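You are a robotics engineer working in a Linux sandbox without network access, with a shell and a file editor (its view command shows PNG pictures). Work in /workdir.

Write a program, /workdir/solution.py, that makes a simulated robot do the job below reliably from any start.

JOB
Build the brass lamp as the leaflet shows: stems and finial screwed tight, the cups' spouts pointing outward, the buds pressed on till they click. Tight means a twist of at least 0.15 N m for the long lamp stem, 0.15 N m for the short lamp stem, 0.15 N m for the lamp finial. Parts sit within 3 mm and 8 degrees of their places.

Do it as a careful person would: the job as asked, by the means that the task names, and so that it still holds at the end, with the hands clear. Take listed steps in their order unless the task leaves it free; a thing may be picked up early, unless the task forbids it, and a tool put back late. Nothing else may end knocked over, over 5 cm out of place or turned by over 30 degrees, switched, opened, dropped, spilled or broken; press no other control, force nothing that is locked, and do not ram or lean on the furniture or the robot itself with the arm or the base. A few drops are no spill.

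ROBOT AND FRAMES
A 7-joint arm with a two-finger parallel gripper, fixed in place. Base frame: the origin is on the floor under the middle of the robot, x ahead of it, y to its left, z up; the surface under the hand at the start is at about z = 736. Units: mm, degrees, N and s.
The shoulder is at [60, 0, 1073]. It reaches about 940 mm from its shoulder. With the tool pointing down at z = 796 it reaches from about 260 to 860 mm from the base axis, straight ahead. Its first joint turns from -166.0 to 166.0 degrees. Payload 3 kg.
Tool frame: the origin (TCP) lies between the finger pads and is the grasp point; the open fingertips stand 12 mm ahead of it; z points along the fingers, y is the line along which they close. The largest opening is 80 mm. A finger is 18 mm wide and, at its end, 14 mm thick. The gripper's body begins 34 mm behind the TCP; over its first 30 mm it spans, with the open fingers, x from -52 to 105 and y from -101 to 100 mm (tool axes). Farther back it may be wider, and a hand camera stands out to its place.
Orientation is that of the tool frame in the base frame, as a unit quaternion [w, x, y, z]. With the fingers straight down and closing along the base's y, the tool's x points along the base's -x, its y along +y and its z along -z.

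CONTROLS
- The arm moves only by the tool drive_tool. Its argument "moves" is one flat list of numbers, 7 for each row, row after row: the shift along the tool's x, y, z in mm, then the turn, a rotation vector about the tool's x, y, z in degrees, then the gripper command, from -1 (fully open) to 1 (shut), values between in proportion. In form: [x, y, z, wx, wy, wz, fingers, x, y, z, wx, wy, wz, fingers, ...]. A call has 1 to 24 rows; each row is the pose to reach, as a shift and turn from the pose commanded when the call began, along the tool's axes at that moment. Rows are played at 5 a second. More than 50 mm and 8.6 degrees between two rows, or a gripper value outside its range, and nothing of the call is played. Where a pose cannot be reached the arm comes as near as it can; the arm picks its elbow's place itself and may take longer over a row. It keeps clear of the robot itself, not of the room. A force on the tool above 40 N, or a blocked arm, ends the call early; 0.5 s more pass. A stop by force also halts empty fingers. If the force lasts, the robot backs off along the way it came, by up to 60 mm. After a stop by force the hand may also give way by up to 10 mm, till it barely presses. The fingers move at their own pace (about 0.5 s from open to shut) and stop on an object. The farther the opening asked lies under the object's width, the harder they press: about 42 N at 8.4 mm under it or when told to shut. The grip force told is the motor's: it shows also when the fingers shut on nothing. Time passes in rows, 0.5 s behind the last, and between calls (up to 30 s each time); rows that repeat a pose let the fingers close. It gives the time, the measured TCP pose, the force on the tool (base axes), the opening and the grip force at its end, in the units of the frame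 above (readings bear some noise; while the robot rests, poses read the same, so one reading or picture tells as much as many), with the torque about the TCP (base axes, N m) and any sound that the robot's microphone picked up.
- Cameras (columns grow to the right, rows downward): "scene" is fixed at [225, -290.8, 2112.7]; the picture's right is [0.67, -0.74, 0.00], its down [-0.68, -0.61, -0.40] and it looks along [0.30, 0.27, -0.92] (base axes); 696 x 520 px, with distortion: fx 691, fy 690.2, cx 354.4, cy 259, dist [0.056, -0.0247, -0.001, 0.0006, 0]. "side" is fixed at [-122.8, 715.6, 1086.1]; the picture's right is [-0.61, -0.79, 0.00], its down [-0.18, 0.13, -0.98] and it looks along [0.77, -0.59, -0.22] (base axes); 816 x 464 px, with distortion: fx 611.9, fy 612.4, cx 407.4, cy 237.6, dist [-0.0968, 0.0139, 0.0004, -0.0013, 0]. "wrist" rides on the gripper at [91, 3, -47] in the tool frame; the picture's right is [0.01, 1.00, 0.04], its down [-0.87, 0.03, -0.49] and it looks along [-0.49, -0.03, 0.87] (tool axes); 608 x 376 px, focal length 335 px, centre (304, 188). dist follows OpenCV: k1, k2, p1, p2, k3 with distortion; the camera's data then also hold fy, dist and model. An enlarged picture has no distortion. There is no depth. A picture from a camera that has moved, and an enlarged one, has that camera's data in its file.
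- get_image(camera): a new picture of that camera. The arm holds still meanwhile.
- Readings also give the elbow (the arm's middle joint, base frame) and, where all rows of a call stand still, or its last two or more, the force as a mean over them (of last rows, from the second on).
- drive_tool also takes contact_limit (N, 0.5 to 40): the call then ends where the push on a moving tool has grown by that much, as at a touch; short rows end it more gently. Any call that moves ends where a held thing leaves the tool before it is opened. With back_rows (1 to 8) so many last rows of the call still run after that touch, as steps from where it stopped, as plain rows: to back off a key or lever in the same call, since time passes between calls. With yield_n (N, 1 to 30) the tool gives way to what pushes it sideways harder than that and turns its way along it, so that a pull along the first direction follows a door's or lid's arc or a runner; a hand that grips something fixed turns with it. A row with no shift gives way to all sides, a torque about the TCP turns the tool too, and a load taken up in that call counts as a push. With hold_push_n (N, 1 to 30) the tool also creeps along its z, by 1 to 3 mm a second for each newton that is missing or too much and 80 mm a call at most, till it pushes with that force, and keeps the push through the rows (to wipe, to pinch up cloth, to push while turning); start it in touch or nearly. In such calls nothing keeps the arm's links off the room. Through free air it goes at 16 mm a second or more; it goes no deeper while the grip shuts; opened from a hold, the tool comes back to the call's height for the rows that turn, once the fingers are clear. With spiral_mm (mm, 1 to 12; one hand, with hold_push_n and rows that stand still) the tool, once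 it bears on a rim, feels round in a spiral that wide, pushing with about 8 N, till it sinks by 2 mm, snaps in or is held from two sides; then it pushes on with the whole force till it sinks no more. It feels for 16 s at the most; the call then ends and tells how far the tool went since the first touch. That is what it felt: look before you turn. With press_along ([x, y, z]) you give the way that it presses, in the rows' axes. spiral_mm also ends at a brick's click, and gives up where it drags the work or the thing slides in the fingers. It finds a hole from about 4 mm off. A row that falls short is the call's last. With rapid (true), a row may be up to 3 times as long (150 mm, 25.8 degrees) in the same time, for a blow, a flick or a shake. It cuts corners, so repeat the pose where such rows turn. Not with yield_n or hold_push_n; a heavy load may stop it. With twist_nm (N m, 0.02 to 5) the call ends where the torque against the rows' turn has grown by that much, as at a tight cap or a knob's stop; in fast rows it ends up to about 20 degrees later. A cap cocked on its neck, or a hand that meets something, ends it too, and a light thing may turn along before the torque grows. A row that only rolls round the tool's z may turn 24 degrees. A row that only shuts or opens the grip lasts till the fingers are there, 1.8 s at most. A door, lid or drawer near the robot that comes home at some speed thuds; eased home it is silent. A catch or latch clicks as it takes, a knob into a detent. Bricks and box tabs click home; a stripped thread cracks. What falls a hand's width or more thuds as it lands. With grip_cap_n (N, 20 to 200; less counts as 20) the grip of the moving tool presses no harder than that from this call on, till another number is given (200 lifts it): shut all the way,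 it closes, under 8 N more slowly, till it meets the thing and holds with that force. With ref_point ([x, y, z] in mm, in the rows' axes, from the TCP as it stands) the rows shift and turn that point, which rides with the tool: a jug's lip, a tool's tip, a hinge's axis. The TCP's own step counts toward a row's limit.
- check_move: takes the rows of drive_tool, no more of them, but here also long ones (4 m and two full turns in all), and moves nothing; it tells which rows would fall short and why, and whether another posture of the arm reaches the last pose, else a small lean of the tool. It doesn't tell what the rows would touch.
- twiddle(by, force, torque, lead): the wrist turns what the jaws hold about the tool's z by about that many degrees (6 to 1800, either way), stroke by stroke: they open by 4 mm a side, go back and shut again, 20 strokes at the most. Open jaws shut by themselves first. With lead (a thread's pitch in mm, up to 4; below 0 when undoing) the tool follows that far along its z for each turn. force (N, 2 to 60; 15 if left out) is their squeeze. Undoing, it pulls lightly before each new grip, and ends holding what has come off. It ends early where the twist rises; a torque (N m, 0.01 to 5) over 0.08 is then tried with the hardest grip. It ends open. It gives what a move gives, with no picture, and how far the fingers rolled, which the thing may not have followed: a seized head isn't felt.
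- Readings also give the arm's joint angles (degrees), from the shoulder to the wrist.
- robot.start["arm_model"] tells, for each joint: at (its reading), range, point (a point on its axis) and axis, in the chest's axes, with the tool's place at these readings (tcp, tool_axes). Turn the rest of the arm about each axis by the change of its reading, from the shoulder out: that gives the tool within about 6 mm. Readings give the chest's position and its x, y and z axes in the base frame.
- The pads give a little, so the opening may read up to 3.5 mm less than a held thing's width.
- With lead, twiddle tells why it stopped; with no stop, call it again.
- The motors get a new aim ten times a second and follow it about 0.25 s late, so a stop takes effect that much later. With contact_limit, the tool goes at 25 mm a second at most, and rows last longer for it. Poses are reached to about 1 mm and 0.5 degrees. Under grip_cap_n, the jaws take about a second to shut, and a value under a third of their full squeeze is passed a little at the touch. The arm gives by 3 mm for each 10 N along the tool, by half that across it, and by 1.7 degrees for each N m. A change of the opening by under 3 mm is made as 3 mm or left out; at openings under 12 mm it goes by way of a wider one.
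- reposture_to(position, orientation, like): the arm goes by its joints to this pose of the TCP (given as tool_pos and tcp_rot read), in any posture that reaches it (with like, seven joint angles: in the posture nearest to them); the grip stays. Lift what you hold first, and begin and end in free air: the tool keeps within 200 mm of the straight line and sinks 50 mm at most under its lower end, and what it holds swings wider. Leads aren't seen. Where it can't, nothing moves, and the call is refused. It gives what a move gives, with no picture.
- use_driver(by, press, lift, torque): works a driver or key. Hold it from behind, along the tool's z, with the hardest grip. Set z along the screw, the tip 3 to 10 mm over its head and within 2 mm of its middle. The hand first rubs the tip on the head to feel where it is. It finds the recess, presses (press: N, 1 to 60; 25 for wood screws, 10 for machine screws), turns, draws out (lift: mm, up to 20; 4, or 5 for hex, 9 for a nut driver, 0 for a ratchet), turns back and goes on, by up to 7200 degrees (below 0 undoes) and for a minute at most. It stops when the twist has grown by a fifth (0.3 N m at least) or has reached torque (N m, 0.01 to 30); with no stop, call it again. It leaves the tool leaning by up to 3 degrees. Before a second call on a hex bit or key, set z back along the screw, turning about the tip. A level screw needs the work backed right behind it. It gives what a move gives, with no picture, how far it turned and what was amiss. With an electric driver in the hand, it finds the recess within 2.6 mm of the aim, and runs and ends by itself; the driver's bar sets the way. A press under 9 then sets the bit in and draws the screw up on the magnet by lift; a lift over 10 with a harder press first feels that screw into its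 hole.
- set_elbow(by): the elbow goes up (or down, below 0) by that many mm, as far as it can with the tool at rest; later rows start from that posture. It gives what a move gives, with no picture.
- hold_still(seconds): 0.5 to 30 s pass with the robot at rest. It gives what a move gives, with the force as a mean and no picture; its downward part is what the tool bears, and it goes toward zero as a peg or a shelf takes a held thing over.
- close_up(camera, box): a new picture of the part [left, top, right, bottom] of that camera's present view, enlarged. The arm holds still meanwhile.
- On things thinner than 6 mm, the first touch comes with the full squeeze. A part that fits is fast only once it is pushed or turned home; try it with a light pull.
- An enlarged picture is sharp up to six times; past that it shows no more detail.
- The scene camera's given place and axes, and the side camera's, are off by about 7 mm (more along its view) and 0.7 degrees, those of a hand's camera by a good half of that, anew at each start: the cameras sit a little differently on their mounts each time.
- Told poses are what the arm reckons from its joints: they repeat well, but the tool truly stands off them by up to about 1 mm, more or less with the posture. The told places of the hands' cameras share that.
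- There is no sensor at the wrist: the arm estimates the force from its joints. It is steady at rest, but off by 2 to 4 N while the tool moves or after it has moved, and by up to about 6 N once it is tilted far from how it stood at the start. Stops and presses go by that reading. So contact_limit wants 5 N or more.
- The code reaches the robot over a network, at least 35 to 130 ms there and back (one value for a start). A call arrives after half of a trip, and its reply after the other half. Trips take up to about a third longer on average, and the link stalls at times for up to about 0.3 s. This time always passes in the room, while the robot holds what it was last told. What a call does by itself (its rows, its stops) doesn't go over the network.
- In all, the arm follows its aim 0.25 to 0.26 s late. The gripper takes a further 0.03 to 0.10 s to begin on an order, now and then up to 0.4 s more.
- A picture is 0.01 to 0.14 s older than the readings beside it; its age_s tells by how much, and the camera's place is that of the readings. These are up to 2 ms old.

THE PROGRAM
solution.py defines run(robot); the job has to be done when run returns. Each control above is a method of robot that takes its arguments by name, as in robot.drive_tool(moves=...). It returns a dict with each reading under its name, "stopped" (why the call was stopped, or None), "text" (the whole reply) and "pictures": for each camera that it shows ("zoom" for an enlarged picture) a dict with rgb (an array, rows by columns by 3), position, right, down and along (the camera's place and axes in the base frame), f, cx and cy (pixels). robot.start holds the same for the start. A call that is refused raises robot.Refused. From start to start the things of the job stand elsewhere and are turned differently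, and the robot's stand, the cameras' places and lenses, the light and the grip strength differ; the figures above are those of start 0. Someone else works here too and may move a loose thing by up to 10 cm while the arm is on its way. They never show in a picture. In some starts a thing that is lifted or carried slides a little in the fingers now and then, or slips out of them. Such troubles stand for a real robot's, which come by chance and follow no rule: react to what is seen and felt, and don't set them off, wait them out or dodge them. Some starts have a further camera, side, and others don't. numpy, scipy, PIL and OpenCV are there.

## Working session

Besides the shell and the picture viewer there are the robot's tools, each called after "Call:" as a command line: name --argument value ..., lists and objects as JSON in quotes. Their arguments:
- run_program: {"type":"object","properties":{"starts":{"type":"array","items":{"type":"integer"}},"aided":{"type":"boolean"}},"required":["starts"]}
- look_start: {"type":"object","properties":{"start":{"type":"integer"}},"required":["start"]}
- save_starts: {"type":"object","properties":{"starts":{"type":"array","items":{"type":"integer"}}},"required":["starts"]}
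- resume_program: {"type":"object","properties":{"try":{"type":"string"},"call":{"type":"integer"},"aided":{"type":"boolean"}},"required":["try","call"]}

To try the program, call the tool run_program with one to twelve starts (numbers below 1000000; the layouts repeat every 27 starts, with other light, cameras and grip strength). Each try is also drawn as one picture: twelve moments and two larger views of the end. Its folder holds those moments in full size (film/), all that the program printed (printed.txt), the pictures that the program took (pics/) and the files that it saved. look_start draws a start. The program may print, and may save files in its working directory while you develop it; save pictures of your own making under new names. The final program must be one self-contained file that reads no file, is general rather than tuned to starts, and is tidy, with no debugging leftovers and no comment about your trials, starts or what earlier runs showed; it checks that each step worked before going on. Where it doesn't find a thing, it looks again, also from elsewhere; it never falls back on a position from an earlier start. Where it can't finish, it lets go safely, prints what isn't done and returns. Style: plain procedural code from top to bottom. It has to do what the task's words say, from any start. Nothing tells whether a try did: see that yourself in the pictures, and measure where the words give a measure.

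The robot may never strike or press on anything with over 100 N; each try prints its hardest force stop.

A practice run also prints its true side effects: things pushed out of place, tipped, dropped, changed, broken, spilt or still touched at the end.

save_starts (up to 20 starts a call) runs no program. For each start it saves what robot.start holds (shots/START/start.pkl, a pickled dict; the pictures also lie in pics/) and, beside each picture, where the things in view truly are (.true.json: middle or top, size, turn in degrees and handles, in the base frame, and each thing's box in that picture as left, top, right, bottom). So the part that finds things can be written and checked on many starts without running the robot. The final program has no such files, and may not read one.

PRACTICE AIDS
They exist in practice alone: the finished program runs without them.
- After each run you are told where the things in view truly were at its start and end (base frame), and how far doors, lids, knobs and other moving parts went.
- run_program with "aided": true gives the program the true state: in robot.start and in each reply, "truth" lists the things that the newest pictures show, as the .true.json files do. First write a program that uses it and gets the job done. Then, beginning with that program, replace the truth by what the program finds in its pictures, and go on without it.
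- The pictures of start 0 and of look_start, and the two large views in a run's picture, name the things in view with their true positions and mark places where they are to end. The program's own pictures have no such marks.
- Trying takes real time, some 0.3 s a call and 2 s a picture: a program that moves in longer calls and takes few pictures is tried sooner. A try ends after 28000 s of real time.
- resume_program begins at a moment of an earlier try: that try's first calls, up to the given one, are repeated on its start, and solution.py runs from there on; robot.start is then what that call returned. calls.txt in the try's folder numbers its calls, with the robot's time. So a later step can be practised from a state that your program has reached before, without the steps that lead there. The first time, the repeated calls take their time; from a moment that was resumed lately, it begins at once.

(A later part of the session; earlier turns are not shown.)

```bash
cd /workdir && cat src/d_find.py; cat dev/build.py
```

```text
# ---------------------------------------------------------------- finding things

def blueness(rgb):
    soft = cv2.GaussianBlur(np.asarray(rgb, np.float32), (0, 0), 0.8)
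    return np.log((soft[..., 2] + 4) / (soft[..., 0] + 4))


def glimpse_mats(picture):
    """Notes where the scene camera shows the blue mats, and between which directions, right and left."""
    view = {"eye": np.array(picture["position"], float), "f": picture["f"],
            "axes": np.column_stack([picture["right"], picture["down"], picture["along"]]),
            "centre": np.array([picture["cx"], picture["cy"]])}
    blue = blueness(picture["rgb"])
    mask = cv2.erode((blue > np.median(blue) + 0.5).astype(np.uint8), disc(3))
    points = onto_plane(view, np.argwhere(mask)[:, ::-1], S["table"])
    points = points[(reach_of(points) > 330) & (reach_of(points) < 950)]
    if len(points) < 100:
        points = np.array([table_point(bearing(S["p"]) + azimuth, 600) for azimuth in range(-25, 26)])
    S["bearings"] = np.percentile(bearing(points), [2, 98])
    set_bounds(points[(bearing(points) > S["bearings"][0]) & (bearing(points) < S["bearings"][1])])


def from_above(view, image, height):
    """An image of a view, laid on the map as if it showed the level at this height over the table."""
    origin = np.append(S["shoulder"][:2] - GRID / 2 * CELL, S["table"] + height)
    lens = np.array([[view["f"], 0, view["centre"][0]], [0, view["f"], view["centre"][1]], [0, 0, 1]])
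    homography = lens @ view["axes"].T @ np.column_stack([[CELL, 0, 0], [0, CELL, 0], origin - view["eye"]])
    return cv2.warpPerspective(image.astype(np.float32), homography, (GRID, GRID),
                               flags=cv2.INTER_LINEAR | cv2.WARP_INVERSE_MAP)


def find_mats(views):
    """Maps the mats, and the pegs that stand on them, as far as the views show them."""
    seen, blue, marked = np.zeros((3, GRID, GRID), np.float32)
    for view in views:
        bare = 1 - (cv2.dilate((view["level"] > 0).astype(np.uint8), disc(2)) | view["fingers"])
        mat = (blueness(view["rgb"]) > S["mat tone"]).astype(np.uint8)
        weight = from_above(view, bare, MAT_HEIGHT) * from_above(view, bare, 0) * view["axes"][2, 2] ** 4
        seen += weight
        blue += weight * np.minimum(from_above(view, mat, MAT_HEIGHT), from_above(view, mat, 0))
        light = view["rgb"][..., 2]
        contrast = np.abs(cv2.GaussianBlur(light, (0, 0), 1) / (cv2.medianBlur(light, 15) + 0.1) - 1)
        marked += weight * from_above(view, contrast * cv2.erode(mat * bare, disc(3)), MAT_HEIGHT + 3)
    fresh = seen > 0.1
    S["blue"][fresh] = (blue > 0.6 * seen)[fresh]
    S["pegs"][fresh] = (marked > 0.07 * seen + 0.03)[fresh]
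    S["floor"] = blank()
    solid = cv2.morphologyEx(S["blue"], cv2.MORPH_OPEN, disc(3))
    for edge in cv2.findContours(solid, cv2.RETR_EXTERNAL, cv2.CHAIN_APPROX_SIMPLE)[0]:
        if cv2.contourArea(edge) * CELL ** 2 > 15000 and np.linalg.norm(edge.mean((0, 1)) - GRID / 2) * CELL < 900:
            cv2.fillConvexPoly(S["floor"], np.round(cv2.boxPoints(cv2.minAreaRect(edge))).astype(np.int32), MAT_HEIGHT)
    mats = np.vstack([cell_places(S["floor"]), points_of(S["lamp"])])
    S["off mats"] = distance_to(stamped([mats]))
    set_bounds(mats)


def raised_points(views):
    """Points above the table, from features that neighbouring views share."""
    sift = cv2.SIFT_create(contrastThreshold=0.012)
    features = []
    for view in views:
        grey = cv2.normalize(cv2.cvtColor(view["rgb"], cv2.COLOR_RGB2GRAY), None, 0, 255, cv2.NORM_MINMAX)
        keys, codes = sift.detectAndCompute(grey, 1 - cv2.dilate(view["fingers"], disc(6)))
        if len(keys) > 1:
            rays = rays_of(view, np.array([key.pt for key in keys]))
            features.append((view["eye"], unit(rays), codes))
    points = [np.zeros((0, 3))]
    for (eye, rays, codes), (other_eye, other_rays, other_codes) in zip(features, features[1:]):
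        matches = cv2.BFMatcher(crossCheck=True).match(codes, other_codes)
        a, b = rays[[m.queryIdx for m in matches]], other_rays[[m.trainIdx for m in matches]]
        across = np.cross(a, b)
        distance = (np.cross(other_eye - eye, b) * across).sum(1) / (across ** 2).sum(1)
        meet = (np.abs(unit(across) @ (other_eye - eye)) < 3) & (distance > 200) & (distance < 1000)
        points.append((eye + a * distance[:, None])[meet])
    points = np.vstack(points)
    return points[points[:, 2] > S["table"] + 20]


def steep_sheet(points):
    """Which of the points make up the largest unbroken steep plane among them."""
    trios = points[np.random.default_rng(0).integers(len(points), size=(3000, 3))]
    normals = unit(np.cross(trios[:, 1] - trios[:, 0], trios[:, 2] - trios[:, 0]) + 1e-9)
    on_plane = np.abs(normals @ points.T - (normals * trios[:, 0]).sum(1, keepdims=True)) < 8
    members = np.flatnonzero(on_plane[np.argmax(on_plane.sum(1) * (np.abs(normals[:, 2]) < 0.75))])
    gaps = np.linalg.norm(points[members, None] - points[members], axis=2)
    dense = (gaps < 50).sum(1) > 5
    groups = connected_components((gaps < 95) & dense & dense[:, None])[1]
    return members[groups == np.bincount(groups).argmax()]


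def find_leaflets(views):
    """Maps the leaflets that lean behind and beside the mats."""
    points = raised_points(views)
    slices = []
    #D S["dbg"] = []
    while len(points) > 40:
        members = steep_sheet(points)
        sheet, points = points[members], np.delete(points, members, 0)
        if len(sheet) < 40:
            break
        middle = sheet.mean(0)
        normal = np.linalg.svd(sheet - middle, full_matrices=False)[2][2]
        normal *= np.sign(normal @ (S["shoulder"] - middle))
        along = unit(np.cross(UP, normal))
        slope = np.cross(normal, along) / np.cross(normal, along)[2]
        spread = (sheet - middle) @ along
        edge = middle + np.outer([spread.min() - 30, spread.max() + 30], along) + slope * (S["table"] - middle[2])
        behind = edge + 250 * np.cross(UP, along)
        #D S["dbg"].append((len(sheet), round(np.degrees(np.arcsin(normal[2]))), round(np.ptp(spread)), round(sheet[:, 2].max() - S["table"])))
        top = np.percentile(sheet[:, 2], 95) - S["table"]
        if np.ptp(spread) > 120 and top > 120 and 0.15 < normal[2] < 0.75:
            slices += [np.vstack([edge + z * slope + 6 * UP, behind]) for z in np.arange(0, top + 100, 6)]
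    S["leaflets"] = stamped(slices)


def resting_turns(kind):
    """Lists of the ways in which a part may rest: one list for each side that it can rest on."""
    sweep, step = {"branch": (72, 6), "bowl": (72, 18), "cup": (360, 30)}.get(kind, (1, 1))
    if kind == "lamp" and len(S["built"]) > STEPS.index("branch"):
        return [[turn("z", yaw) @ S["lamp"]["R"] for yaw in range(-33, 36, 6)]]
    lying = [[turn("ZYZ", [yaw, tilt, 180]) for yaw in range(0, 360, 15)] for tilt in LYING.get(kind, ())]
    upright = [turn("z", yaw) for yaw in range(0, sweep, step)]
    leaning = [turn("ZYZ", [side, 18, -side]) @ R for side in range(0, 360, 60) for R in upright]
    return [upright] + lying + [leaning] * (kind in ("dish", "bowl", "cup"))


def patches(view):
    """Pixel boxes and areas (mm2) of the brass that nothing accounts for, and their places on the table."""
    mask = cv2.morphologyEx((view["level"] > 0) & (1 - view["hidden"]), cv2.MORPH_OPEN, disc(1))
    found = []
    for x, y, w, h, area in cv2.connectedComponentsWithStats(mask)[2][1:]:
        pixel = np.array([x + w / 2, y + h / 2])
        place = onto_plane(view, pixel, S["table"] + 13)
        scale = (place - view["eye"]) @ view["axes"][:, 2] / view["f"]
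        size = max(w, h) * scale
        if area > 30 and area * scale ** 2 > 90 and size < 500 and reach_of(place) < 1000:
            if at_cells(S["leaflets"], place) < 25 and at_cells(S["off mats"], place) < S["search"]:
                found.append({"view": view, "pixel": pixel, "place": place, "scale": scale, "size": size,
                              "area": area * scale ** 2, "whole": shows(view, place, 0.4 * size + 2)})
    return found


def guesses(patch, kinds):
    """Parts whose silhouettes resemble a patch of brass, the likeliest first."""
    view = patch["view"]
    grain = max(0.7, patch["size"] / 70)
    zoom, side = patch["scale"] / grain, int((1.5 * patch["size"] + 24) / grain)
    offset = side / 2 - zoom * patch["pixel"]
    evidence = np.sign(view["level"]) * (1 - view["hidden"])
    evidence = cv2.warpAffine(evidence, np.column_stack([zoom * np.eye(2), offset]), (side, side))
    window = dict(view, f=view["f"] * zoom, centre=zoom * view["centre"] + offset, level=evidence)
    found = []
    for kind in kinds:
        for turns in resting_turns(kind):
            tried = []
            for R in turns:
                part = {"kind": kind, "p": np.zeros(3), "R": R}
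                part["p"][2] = S["table"] + at_cells(S["floor"], patch["place"]) - points_of(part)[:, 2].min()
                middle = middle_of(part)
                part["p"] += onto_plane(view, patch["pixel"], middle[2]) - middle
                pixels = project(view, points_of(part))
                part["p"] += middle_of(part) - onto_plane(view, (pixels.min(0) + pixels.max(0)) / 2, middle[2])
                mask = silhouette(window, SHAPES[kind], part["p"], R)
                if not 0.25 < mask.sum() * grain ** 2 / patch["area"] < 2.2:
                    break
                outer = cv2.dilate(mask, disc(3)) - mask
                inner = mask - cv2.erode(mask, disc(3))
                template = (mask / mask.sum() + inner / max(inner.sum(), 1)) / 4 - outer / max(outer.sum(), 1) / 2
                x, y, w, h = cv2.boundingRect(outer | mask)
                scores = cv2.matchTemplate(evidence, template[y:y + h, x:x + w].astype(np.float32), cv2.TM_CCORR)
                _, score, _, corner = cv2.minMaxLoc(scores)
                middle = middle_of(part)
                part["p"] += onto_plane(window, project(window, middle) + corner - (x, y), middle[2]) - middle
                tried.append(dict(part, score=score))
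            tried.sort(key=lambda part: -part["score"])
            found += tried[:1] + [part for part in tried if angle_between(part["R"], tried[0]["R"]) > 100][:1]
    return sorted(found, key=lambda part: -part["score"])


def floors_under(part):
    """The heights of the ground near a part's middle: two at the edge of a mat."""
    return S["table"] + np.unique(at_cells(S["floor"], middle_of(part) + ring(8, 0, 8))).astype(float)


def likely_rests(part):
    """Ways to rest on level ground that may be mistaken for how a part lies."""
    kind, R = part["kind"], part["R"]
    if kind == "bud":
        turns = [np.eye(3)] + [turn("ZY", [heading(R[:, 2]) + yaw, tilt])
                               for yaw in (0, 90, 180, 270) for tilt in LYING[kind]]
    else:
        turns = [tipping(R, tilt) @ R for tilt in (0, 180) if abs(tilt_of(R) - tilt) < (40 if kind == "cup" else 12)]
        turns += [level @ turn("x", 180) for level in turns if kind == "cup"]
    for R, floor in product(turns, floors_under(part)):
        p = part["p"] + middle_of(part) - middle_of(dict(part, R=R))
        yield dict(part, p=p + (floor - points_of(dict(part, p=p, R=R))[:, 2].min()) * UP, R=R)


def fitted(part, views, hold, reaches=(6, 4, 3, 3, 2, 2, 1.5)):
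    p, R = fit(SHAPES[part["kind"]], part["p"], part["R"], views, hold, reaches)
    return dict(part, p=p, R=R, score=agreement(dict(part, p=p, R=R), views))


def refit(part, views):
    """The part as the views show it, level on the table or a mat if that suits them, with its score."""
    free = fitted(part, views, FREE)
    rests = [fitted(rest, views, RESTING, (6, 4, 3, 2, 1.5)) for rest in likely_rests(free)]
    return max(rests + [free], key=lambda part: credible(part) + part["score"] - 0.1 * (part is free))


def best_views(point, views):
    showing = [view for view in views if shows(view, point, 5)]
    return sorted(showing, key=lambda view: np.linalg.norm(point - view["eye"]) / view["f"])[:5]


def best_spin(part, views, spins, measure=agreement):
    """The part, turned about its axis by that one of the angles which suits the views best."""
    return max((dict(part, R=part["R"] @ turn("z", spin)) for spin in spins), key=lambda spun: measure(spun, views))


def take_stock(views, centre, radius):
    """Brings the list of loose parts up to date round a place. Gives the places of brass that it can't make out."""
    for part in [part for part in S["parts"] if apart(middle_of(part), centre) < radius]:
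        showing = best_views(middle_of(part), views)
        hide(showing, everything_but(part))
        if not covered(part, showing):
            part.update(refit(part, showing))
            if not credible(part):
                #D log("forget", part["kind"], part["p"], f"tilt {tilt_of(part['R']):.0f} score {part['score']:.2f}")
                forget(part)
    hide(views, everything_but(None))
    waiting = [patch for view in views for patch in patches(view)
               if apart(patch["place"], centre) < radius and confirmed(patch, views)]
    waiting.sort(key=lambda patch: (not patch["whole"], patch["scale"] / patch["size"]))
    puzzles = []
    for patch in waiting:
        showing = best_views(patch["place"], views)
        hide(showing + [patch["view"]], everything_but(None))
        for rest in patches(patch["view"]):
            tries = sum(apart(place, rest["place"]) < 25 for place in puzzles)
            if apart(rest["place"], patch["place"]) > patch["size"] / 2 or tries > 2:
                continue
            part = recognise(rest, showing)
            if part:
                S["parts"].append(part)
            else:
                puzzles.append(rest["place"])
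    return thinned([place for place in puzzles
                    if all(apart(points_of(part), place).min() > 15 for part in everything_but(None))], 50)


def recognise(patch, views):
    """The part that a patch of brass shows, if at least two views bear it out."""
    likely = guesses(patch, sorted(set(STEPS[len(S["built"]):])))
    found = [refit(part, views) for part in likely[:5] if part["score"] > max(0.45, likely[0]["score"] - 0.13)]
    found = [refit(best_spin(part, views, range(0, 360, 10)), views) if part["kind"] == "cup" else part
             for part in found]
    #D log("  recognise", patch["place"].round(), [(p["kind"], round(tilt_of(p["R"])), round(float(p["score"]), 2)) for p in found], len(views))
    return max((part for part in found if credible(part) and not covered(part, views)),
               key=lambda part: part["score"], default=None)


def credible(part):
    """Whether a part suits its views and lies on the table or a mat, neither floating nor sunk in."""
    points = points_of(part)
    heights = points[:, 2] - S["table"] - at_cells(S["floor"], points[:, None] + ring(8, 0, 4)).min(1)
    return part["score"] > 0.62 and -4 < heights.min() < 14 and reach_of(part["p"]) < 1000


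def confirmed(patch, views):
    """Whether most views of its place show brass there."""
    votes = []
    for view in best_views(patch["place"], views):
        x, y = project(view, patch["place"]).astype(int)
        r = int((6 + patch["size"] / 4) * view["f"] / np.linalg.norm(patch["place"] - view["eye"]))
        window = np.s_[max(y - r, 0):y + r + 1, max(x - r, 0):x + r + 1]
        if not view["fingers"][y, x]:
            votes.append(((view["level"][window] > 0) & (view["hidden"][window] == 0)).mean() > 0.08)
    return len(votes) > 0 and np.mean(votes) > 0.55


def covered(part, views):
    """Whether fewer than two views show the better half of a part."""
    masks = [silhouette(view, SHAPES[part["kind"]], part["p"], part["R"]) for view in views]
    return sum(2 * int((mask & view["hidden"]).sum()) < mask.sum() for mask, view in zip(masks, views)) < 2


def everything_but(part):
    return [other for other in S["parts"] + [S["lamp"]] if other and other is not part]


def forget(part):
    S["parts"] = [other for other in S["parts"] if other is not part]


def find_lamp(views):
    """Looks for the lamp, as far as it is built, anywhere in the views."""
    hide(views, [])
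    large = sorted((patch for view in views for patch in patches(view) if patch["area"] > 7000),
                   key=lambda patch: (not patch["whole"], patch["scale"]))
    likely = [part for patch in large[:8] for part in guesses(patch, ["lamp"])[:1]]
    best = max(likely, key=lambda part: part["score"], default=None)
    if not best or best["score"] < 0.45:
        return False
    p, R = fit(SHAPES["lamp"], best["p"], best["R"], best_views(best["p"], views), UPRIGHT, (16, 12, 8, 6, 4, 3))
    S["lamp"] = dict(best, p=p, R=R)
    return True


def go_and_look(target, pitch, distance, around=0, points=None):
    """Looks at a place from a direction, from farther off where need be. Gives a list of one view or none."""
    R = hand_down(bearing(target) + 180 + around, tilt_of(S["mount"][1]) - pitch)
    for extra in (0, 45, 90):
        p = aim(target, R, distance + extra)
        hand = placed(np.vstack([HAND, *finger_blocks(80, 0)]), p, R)
        if arm_fits(p, R)[1][0] and headroom(hand, 21) > 25 and way_to(p, R):
            travel(p, R)
            return [look(points, 15)]
    return []


def look_over(targets):
    """Views of some places on the table, the nearest place first: from the robot's side, or else from the lamp's."""
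    targets, views, last = list(targets), [], S["p"]
    while targets:
        last = targets.pop(int(np.argmin([np.linalg.norm(target - last) for target in targets])))
        pitch = np.interp(reach_of(last), [400, 590, 750, 900], [5, 20, 33, 50])
        outward = wrap(heading(last - S["lamp"]["p"]) - bearing(last))
        views += go_and_look(last, pitch, 300) or go_and_look(last, max(pitch, 38), 300, outward)
    return views


def lookouts(nearest, farthest):
    """Places, a picture's overlap apart, that lie so far off the mats and what is between them."""
    targets = np.array([table_point(azimuth, reach) for reach in (300, 420, 580, 740, 880)
                        for azimuth in bearing(S["lamp"]["p"]) + np.degrees(np.arange(-4.5, 5) * 160 / reach)])
    off = at_cells(S["off mats"], targets) + 70 * (np.abs(reach_of(targets) - 580) > 200)
    return targets[(off >= nearest) & (off < farthest)]


def overview():
    """Views across the table from the robot's side: a far row and a near row."""
    azimuths = np.linspace(S["bearings"][0] + 10, S["bearings"][1] - 10, 6)
    if abs(bearing(S["p"]) - azimuths[0]) > abs(bearing(S["p"]) - azimuths[-1]):
        azimuths = azimuths[::-1]
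    far = [view for azimuth in azimuths for view in go_and_look(table_point(azimuth, 730), 52, 490)]
    return far + [view for azimuth in azimuths[-2:0:-1] for view in go_and_look(table_point(azimuth, 560), 32, 430)]


def feel_table():
    """The table's height, from the touch of a fingertip on the foot's stud."""
    R = hand_down(bearing(S["lamp"]["p"]) + 180)
    rise = SEATS["dish"][1] + 12.2
    p = S["lamp"]["p"] + rise * UP + 6 * R[:, 1]
    S["jaws"] = 0
    travel(p + 50 * UP, R)
    touched = not feel_to(p + 11 * UP, R) and feel_to(p - 11 * UP, R, step=1)
    height = S["p"][2] - rise
    S["jaws"] = 80
    line(p + 70 * UP, R, step=25)
    #D log("TOUCHED", touched, f"{height:.1f} seen {S['lamp']['p'][2]:.1f}")
    if not touched:
        raise RuntimeError("the foot isn't where it was seen")
    return height


def calibrate():
    """Learns the table's height, and the hand camera's true place from views all round the foot."""
    lamp, views = S["lamp"], []
    for around, pitch, distance, aside in ((0, 38, 360, 170), (-75, 33, 220, 100), (0, 4, 240, -100), (0, 30, 178, 0),
                                           (80, 15, 230, -100), (160, 30, 178, 0), (80, 35, 240, 100)):
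        target = lamp["p"] + aside * toward(bearing(lamp["p"]) + around + 90)
        views += go_and_look(target, pitch, distance, around + bearing(lamp["p"]) - bearing(target), points_of(lamp))
    if len(views) < 4:
        raise RuntimeError("the hand can't look round the foot")
    reaches = (12, 10, 8, 6, 4, 3, 2, 1.5, 1.5)
    lamp["p"] = fit(SHAPES["foot"], lamp["p"], lamp["R"], views, UPRIGHT, reaches, calibrate=True)[0]
    #D log("calibrated", lamp["p"], S["fix"][:3], np.degrees(S["fix"][3:]), np.array([agreement(lamp, [view]) for view in views]))
    if min(agreement(lamp, [view]) for view in views) < 0.5:
        raise RuntimeError("the views of the foot disagree")
    draw_map()
    S["table"] = lamp["p"][2] = feel_table()
    lamp["p"] = fit(SHAPES["foot"], lamp["p"], lamp["R"], views, STANDING, reaches, calibrate=True)[0]
    #D log("calibrated again", lamp["p"], S["fix"][:3], np.degrees(S["fix"][3:]), np.array([agreement(lamp, [view]) for view in views]))
    S["calibrated"] = True


def missing():
    """The kinds of part of which too few are known."""
    known = [part["kind"] for part in S["parts"] + S["built"]]
    return [kind for kind in SEATS if known.count(kind) < STEPS.count(kind)]


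def find_bearings():
    """The first look at the table: finds the foot and the leaflets, and calibrates the camera. Gives its views."""
    S["fix"] = np.zeros(6)
    views = overview()
    find_leaflets(views)
    if not find_lamp(views):
        S["bearings"] = S["bearings"] + [-8, 8]
        raise RuntimeError("the lamp's foot isn't to be seen")
    draw_map()
    calibrate()
    for view in views:
        place_view(view)
    find_leaflets(views)
    tones = np.concatenate([blueness(view["rgb"])[(view["level"] < 0) & (view["fingers"] == 0)] for view in views[-4:]])
    S["mat tone"] = np.percentile(tones, [35, 95]).mean()
    find_mats(views)
    return views


def survey():
    """Finds the mats and the loose parts, looking farther and closer while any is missing."""
    S["jaws"], S["search"] = 80, 170
    draw_map()
    views = [] if S["calibrated"] else find_bearings()
    views += look_over(lookouts(0, 70))
    find_mats(views)
    settle_stock(views)
    if missing():
        S["search"] = 400
        settle_stock(views + look_over(lookouts(70, 260)) + overview())
    set_bounds(cell_places(S["off mats"] == 0))
    S["stale"] = False
    #D log("STOCK", missing(), *[f"\n   {p['kind']} {p['p']} r={reach_of(p['p']):.0f} tilt={tilt_of(p['R']):.0f} {p['score']:.2f}" for p in S["parts"]])


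def settle_stock(views):
    """Takes stock of the whole table, and has a closer look at what stays unclear."""
    puzzles = take_stock(views, S["shoulder"], np.inf)
    #D log("puzzles", puzzles)
    for place in sorted(puzzles, key=lambda place: at_cells(S["off mats"], place))[:6]:
        if missing():
            draw_map()
            pitch = np.interp(reach_of(place), [400, 750, 900], [15, 33, 50])
            closer = [view for around in (-35, 0, 35) for view in go_and_look(place, pitch + abs(around) / 4, 230, around)]
            take_stock(closer, place, 70)
"""build.py [extra.py ...] [--state runs/X/state_N.pkl]"""
import sys,glob,re
a=sys.argv[1:]; state=None
if '--state' in a: i=a.index('--state'); state=a[i+1]; a=a[:i]+a[i+2:]
t=''.join(open(f).read() for f in sorted(glob.glob('/workdir/src/*.py')))
if a:
    if state: t+=f"\nSTATE={open(state,'rb').read()!r}\nCALL0={re.findall(r'state_(\d+)',state)[0]}\n"
    t+=open('/workdir/dev/devlib.py').read()+''.join(open('/workdir/dev/'+f).read() for f in a)
    t=re.sub(r'^(\s*)#D ',r'\1',t,flags=re.M)
else:
    t=re.sub(r'^\s*#D .*\n','',t,flags=re.M)
compile(t,'solution.py','exec'); open('/workdir/solution.py','w').write(t)
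```

```bash
cd /workdir && cat src/e_plan.py
```

```text
# ---------------------------------------------------------------- planning

# On an upright part: the height of the fingertips, and the part's width between the pads.
UPRIGHT_GRIPS = {"dish": (7, 22), "long stem": (50, 25.7), "branch": (10, 24.2), "short stem": (29.5, 23.9),
                 "cup": (3, 39.9), "bud": (5.5, 14.8), "bowl": (8.5, 22), "finial": (15, 26.6)}
# On a lying part: places along its axis, the best first, each with the width there.
LYING_GRIPS = {"long stem": ((29, 29.6), (57.6, 25.7)), "short stem": ((27, 23.6), (43, 23.9)),
               "finial": ((26.4, 26.6),), "bud": ((11.5, 14.8),)}
# How crooked a part may be let go of and still rock upright.
CROOKED = {"long stem": 13, "short stem": 16, "finial": 18, "bud": 21, "cup": 100, "dish": 30, "branch": 30, "bowl": 30}
BACK = 110
STANCES = np.array([hand_down(0, lean) for lean in range(-37, 55)])


def grip_pose(origin, frame, yaw, lean):
    """The tool pose with the pads over a frame's origin and the fingertips' lowest edge level with it."""
    a = np.radians(lean)
    anchor = np.array([-9 * np.sin(2 * a), 0, 12])
    R = frame @ hand_down(yaw, lean)
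    return origin + frame[:, 2] * (9 - abs(anchor[0])) * abs(np.sin(a)) - R @ anchor, R


def upright_grasps(part):
    """Grasps from above. `regrasps` tells how often the part has to be set down before it can be mounted."""
    kind, grasps = part["kind"], []
    height, width = UPRIGHT_GRIPS[kind]
    frame = part["R"] if kind == "cup" else part["R"] @ turn("z", -heading(part["R"][:, 0]))
    for yaw, lean, higher in product(range(0, 360, 12), (0, 20, -20, 30, -30, 44), (0, 3, 6.5)):
        if (higher and kind in ("dish", "bowl")) or (kind == "branch" and not 0 <= lean <= 30):
            continue
        if kind == "cup" and abs(wrap(yaw, 180)) > 36:
            continue
        p, R = grip_pose(part["p"] + (height + higher) * frame[:, 2], frame, yaw, lean)
        ready = 0 <= lean <= 30 * (kind in FLAT) and tilt_of(frame) < 6 and (higher < 6 or kind == "cup")
        if ready and kind == "cup":
            ready = len(S["built"]) < STEPS.index("cup") or bool(mountings(moved(part, -R.T @ p, R.T)))
        if kind != "bud" or higher < 6:
            grasps.append({"p": p, "R": R, "width": width, "regrasps": int(not ready),
                           "cost": abs(lean) / 2 + 6 * higher + (kind == "cup") * abs(wrap(yaw, 180)) / 2})
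    return grasps


def standing_lean(held):
    """The hand's lean at which a held part's axis points up."""
    return np.degrees(np.arctan2(held["R"][0, 2], -held["R"][2, 2]))


def standing_stances(held):
    """The hand's turns that best stand a held part on the bare table, each with how crooked that leaves it."""
    ups = STANCES[:, 2]
    crooked = np.degrees(np.arccos(np.clip(ups @ held["R"][:, 2], -1, 1)))
    lowest = np.minimum((HAND @ ups.T).min(0) - 6.5, (np.vstack(finger_blocks(20)) @ ups.T).min(0) - 1.2)
    allowed = (crooked < CROOKED[held["kind"]]) & (lowest > (points_of(held) @ ups.T).min(0))
    return [(STANCES[k], crooked[k]) for k in np.argsort(crooked) if allowed[k]][:3:2]


def lying_stances(held):
    """The hand's turns that lay a held part down: level, or else as it was taken."""
    R = held["taken"][1]
    return [tipping(R @ held["R"], 90) @ R, R] if 6 < abs(tilt_of(R @ held["R"]) - 90) < 50 else [R]


def turning_grasps(cup):
    """Grasps across a cup that leans, stands on edge or lies upside down, for a turn of the hand to right it."""
    centre, grasps = cup["p"] + 10.6 * cup["R"][:, 2], []
    for yaw, lean, depth in product(range(0, 360, 12), (0, 20, -20, 32, -32, -28, 43, 48), (11, 8, 5, 2.5, 1.5, 0.5)):
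        p, R = grip_pose(centre - depth * UP, np.eye(3), yaw, lean)
        spoutward, _, askew = np.abs(R[:, 1] @ cup["R"])
        if spoutward < 0.7 and askew < min(0.5, depth / 20):
            stands = standing_stances(moved(cup, -R.T @ p, R.T))
            grasps.append({"p": p, "R": R, "width": 41, "regrasps": 1 if stands else 2,
                           "cost": (2 * stands[0][1] if stands else 200) + 100 * askew + 100 / depth})
    return grasps


@cache
def slanting_pinch(kind, yaw):
    """Where pads that are turned by `yaw` from square meet a lying part most nearly face to face.

    Gives that point with x along the part, the room that the part needs there, and how far off the pads' middles it bears.
    """
    side = np.vstack([np.linspace(piece[:-40:40], piece[40::40], 12).reshape(-1, 3) for piece in SHAPES[kind]])
    edge = np.vstack([side, side * [-1, 1, 1]])[:, [2, 0, 1]] @ turn("z", yaw)
    balance = LYING_GRIPS[kind][0][0] * np.cos(np.radians(yaw))
    pinches = []
    for shift in range(-12, 13):
        x, y = np.abs(edge[:, 0] - balance - shift), edge[:, 1]
        touching = [np.argmax(np.where(x < 11, sign * y - 0.15 * x, -np.inf)) for sign in (1, -1)]
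        middle = y[touching].mean()
        pinches.append((x[touching].max() + abs(shift) / 5, shift, middle, 2 * np.abs(y[x < 18] - middle).max()))
    flaw, shift, middle, width = min(pinches)
    return turn("z", yaw) @ [balance + shift, middle, 0], np.ceil(width), flaw


def lying_grasps(part):
    """Grasps of a lying part. With the fingers leaning toward its base, one turn of the hand stands it up."""
    kind, axis, grasps = part["kind"], part["R"][:, 2], []
    level = turn("ZY", [heading(axis) + 180, 90 - tilt_of(part["R"])])
    stances = [(0, lean) for lean in (48, 43, 30, 15, 0, -15, -28)]
    stances += [(180, lean) for lean in (-32, -28, -15, 0, 15, 30, 44)]
    for rank, (along, width) in enumerate(LYING_GRIPS[kind]):
        depths = (5.5, 4, 2.5) if kind == "bud" else (9, 6, 3.5, 2)
        for (yaw, lean), roll, depth in product(stances, (0, 10, -10, 18, -18), depths):
            frame = level @ turn("x", roll)
            p, R = grip_pose(part["p"] + along * axis - depth * frame[:, 2], frame, yaw, lean)
            stands = standing_stances(moved(part, -R.T @ p, R.T)) if depth > 3 else []
            grasps.append({"p": p, "R": R, "width": width, "regrasps": 1 if stands else 2,
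                           "cost": (stands[0][1] if stands else abs(lean) / 2) + abs(roll) + 100 / depth + 40 * rank})
    for yaw, lean, roll in product(range(10, 360, 10), (0, 20, -20, 32, 44), (0, 12, -12)):
        point, width, flaw = slanting_pinch(kind, yaw)
        if width < 66 and flaw < 8:
            frame = turn("ZX", [heading(axis) + yaw, roll])
            p, R = grip_pose(part["p"] - level @ point - 5.5 * frame[:, 2], frame, 0, lean)
            grasps.append({"p": p, "R": R, "width": width, "regrasps": 2,
                           "cost": 50 + abs(lean) / 2 + 2 * abs(roll) + abs(wrap(yaw, 180)) / 4 + 5 * flaw})
    return grasps


def grasps_of(part):
    tilt = tilt_of(part["R"])
    if part["kind"] == "cup" and tilt > 6:
        return turning_grasps(part) + upright_grasps(part)
    return lying_grasps(part) if tilt > 50 and part["kind"] in LYING_GRIPS else upright_grasps(part)


def way_out(p, R):
    """Where the tool waits before it takes a part at a pose, and where it carries it to first."""
    return p + 15 * UP - BACK * R[..., 2]


def rated(options):
    """Those of the tool poses where hand and arm have room, the cheapest first, each with its jaws' opening."""
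    fitting = []
    for width in {option["width"] for option in options}:
        left = [option for option in options if option["width"] == width]
        for spare, gap, cost in ((12, 6, 0), (12, 3, 10), (7, 3, 20), (7, 1.5, 45)):
            if left:
                P, R = (np.array([option[key] for option in left]) for key in ("p", "R"))
                fits = hand_fits(P, R, skin(finger_blocks(width + spare, width), 4), gap, beneath=True)
                fitting += [dict(option, jaws=width + spare, cost=option["cost"] + cost)
                            for option in compress(left, fits)]
                left = list(compress(left, ~fits))
    if not fitting:
        return []
    P, R = (np.array([option[key] for option in fitting]) for key in ("p", "R"))
    q, fits = arm_fits(P, R)
    fits &= arm_fits(way_out(P, R), R)[1]
    for share in (0.2, 0.4, 0.6, 0.8, 1):
        fits &= hand_fits(P + share * (way_out(P, R) - P), R, skin(finger_blocks(30), 10), 3, beneath=share < 1)
    costs = np.maximum(np.abs(q[:, 6] + 45) - 100, 0) / 3 + np.abs(q[:, 4]) / 8 + np.maximum(20 - q[:, 5], 0)
    costs += angle_between(R, S["R"]) / 15
    for failed in S["failed"]:
        costs += 70 * ((np.linalg.norm(P - failed["p"], axis=1) < 15) & (angle_between(R, failed["R"]) < 30))
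    fitting = [dict(option, cost=option["cost"] + cost) for option, cost in zip(fitting, costs)]
    return sorted(compress(fitting, fits), key=lambda option: option["cost"])


def best_grasp(part, most_regrasps=2, like=None):
    """The best grasp that the present map allows, or None. One that is turned like a former plan is preferred."""
    grasps = grasps_of(part)
    for grasp in grasps:
        grasp["cost"] += 100 * grasp["regrasps"] - 40 * bool(like and angle_between(like["R"], grasp["R"]) < 8)
    found = []
    for regrasps in range(most_regrasps + 1):
        if not found or found[0]["cost"] > 100 * regrasps:
            found += rated([grasp for grasp in grasps if grasp["regrasps"] == regrasps])[:1]
    return min(found, key=lambda grasp: grasp["cost"], default=None)


def plan_grasp(part, finished=False, like=None):
    draw_map(part, finished)
    return best_grasp(part, like=like)


def free_spots(radius):
    """Level places on or near the mats with room for a part of this radius, the best first."""
    spots = np.array([table_point(azimuth, reach) for reach in range(370, 720, 15)
                      for azimuth in bearing(S["lamp"]["p"]) + np.arange(-70, 70, 1.5)])
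    room = at_cells(distance_to(S["map"][0][0] > S["floor"]), spots) - radius
    level = at_cells(distance_to(cv2.morphologyEx(S["floor"], cv2.MORPH_GRADIENT, disc(1))), spots)
    off_lamp, off_mats = apart(spots, S["lamp"]["p"]), at_cells(S["off mats"], spots)
    costs = (np.abs(reach_of(spots) - 520) / 5 + apart(spots, S["p"]) / 20
             - np.minimum(room, 100) - np.minimum(level, 50) - np.minimum(off_lamp, 240) / 2)
    allowed = (room > 20) & (level > min(radius + 8, 50)) & (off_lamp > 200) & (off_mats < np.where(off_lamp < 330, 130, 50))
    for failed in S["failed"]:
        costs += 100 * (apart(spots, failed["p"]) < 80) * ("spot" in failed)
    spots[:, 2] += at_cells(S["floor"], spots)
    return thinned(spots[allowed][np.argsort(costs[allowed])], 50)[:14]


def plan_set_down():
    """A tool pose that leaves the held part, upright if possible, where it can be taken again to better effect.

    With no room anywhere, the part goes back to where it was.
    """
    held = S["held"]
    draw_map(finished=True)
    stances = [(R, 0, 0, 4 * min(crooked, 20 + crooked / 10)) for R, crooked in standing_stances(held)]
    stances += [(R, drop, 1, 300 + 20 * drop + 200 * rank)
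                for rank, R in enumerate(lying_stances(held)) for drop in (0, 3, 8)]
    options = []
    for stance, drop, regrasps, cost in stances:
        part = moved(held, np.zeros(3), stance)
        base = np.append((middle_of(part) if regrasps else part["p"])[:2], points_of(part)[:, 2].min() - drop)
        for rank, spot in enumerate(free_spots(apart(points_of(part), base).max())):
            for spin in turn("z", np.arange(0, 360, 20)[:, None]):
                options.append({"p": spot - spin @ base, "R": spin @ stance, "width": S["opening"] + 2, "spot": spot,
                                "regrasps": regrasps, "cost": cost + 3 * rank})
    p, R = held["taken"]
    part = moved(held, p, R)
    best = {"p": p, "R": R, "spot": np.append(middle_of(part)[:2], points_of(part)[:, 2].min()),
            "jaws": S["opening"] + 9, "cost": np.inf}
    for option in rated(options)[:60]:
        if best["cost"] > option["cost"] + 100 * option["regrasps"] + 75:
            grasp = best_grasp(as_left(option), option["regrasps"])
            option["cost"] += grasp["cost"] if grasp else 1000
            best = min(best, option, key=lambda option: option["cost"])
    return best


def as_left(option):
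    """The held part as it will rest once it is set down."""
    part = moved(S["held"], option["p"], option["R"])
    tilt = tilt_of(part["R"])
    if tilt < CROOKED[part["kind"]] + 5 or part["kind"] in FLAT:
        return dict(part, p=np.append(part["p"][:2], option["spot"][2]), R=tipping(part["R"], 0) @ part["R"])
    middle = middle_of(part)
    part["R"] = tipping(part["R"], min(LYING[part["kind"]], key=lambda rest: abs(rest - tilt))) @ part["R"]
    part["p"] += middle - middle_of(part)
    part["p"][2] += option["spot"][2] - points_of(part)[:, 2].min()
    return part


def free_places(kind):
    """Where a part of this kind may still go, in the lamp's frame.

    The bowl's corners lie between the arms, once the finial has dragged it along.
    """
    seat = SEATS[kind][0] * UP
    if kind not in ("cup", "bud"):
        return [{"kind": kind, "p": seat, "R": turn("z", (36 + BOWL_DRAG) * (kind == "bowl"))}]
    places = [{"kind": kind, "p": seat + PIN_CIRCLE * toward(72 * k), "R": turn("z", 72 * k)} for k in range(5)]
    return [place for place in places if not any(np.allclose(place["p"], part["p"]) for part in S["built"])]


def mount_pose(place, held):
    """The tool pose that has a held part at its place on the lamp."""
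    target = on_lamp(place)
    R = hand_down(0, standing_lean(held) if held["kind"] in FLAT else 0)
    R = turn("z", heading(target["R"][:, 0]) - heading(R @ held["R"][:, 0])) @ R
    return target["p"] - R @ held["p"], R


def mountings(held):
    """The places, each turned as it may be, to which the arm can bring a held part, the easiest first.

    At the branch's arms the camera has to be on the outside, away from the stem.
    """
    kind, options = held["kind"], []
    for place, spin in product(free_places(kind), range(0, 360, PERIODS.get(kind, 12))):
        spun = dict(place, R=turn("z", spin) @ place["R"])
        p, R = mount_pose(spun, held)
        inward = abs(wrap(heading(R[:, 0]) - heading(on_lamp(place)["R"][:, 0]))) * (kind in ("cup", "bud"))
        if inward < 42:
            options.append((spun, p, R, inward))
    if not options:
        return []
    places, P, R, inward = zip(*options)
    q, reached = arm_fits(P, R)
    return [places[k] for k in np.argsort(np.abs(q[:, 6]) / 4 + np.maximum(80 - q[:, 3], 0) + inward) if reached[k]]


def choose_part():
    """The part to take next, and its grasp.

    While the lamp is still low, the parts that it would shut in come first.
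    If no part of the kind that is due can be taken, one of its neighbours has to make room.
    Failing that, it is looked for anew, and the hand may go farther past the mats for it.
    """
    kind = STEPS[len(S["built"])]
    if kind == "long stem":
        for part in sorted(S["parts"], key=lambda part: apart(middle_of(part), S["lamp"]["p"])):
            if part["kind"] != kind and "taken" not in part and apart(middle_of(part), S["lamp"]["p"]) < 260:
                now, later = plan_grasp(part), plan_grasp(part, finished=True)
                if now and (not later or later["cost"] > now["cost"] + 60):
                    return part, now
    due = [part for part in S["parts"] if part["kind"] == kind]
    if not due:
        raise RuntimeError(f"no {kind} is to be found")
    plans = [(part, grasp) for part in due if (grasp := plan_grasp(part))]
    if plans:
        return min(plans, key=lambda plan: plan[1]["cost"])
    for part in sorted(S["parts"], key=lambda part: apart(points_of(part), middle_of(due[0])).min()):
        if apart(points_of(part), middle_of(due[0])).min() < 100 and (grasp := plan_grasp(part)):
            return part, grasp
    for part in due:
        forget(part)
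    S["leeway"] += 50
    raise RuntimeError(f"the hand can't get at the {kind}")
```

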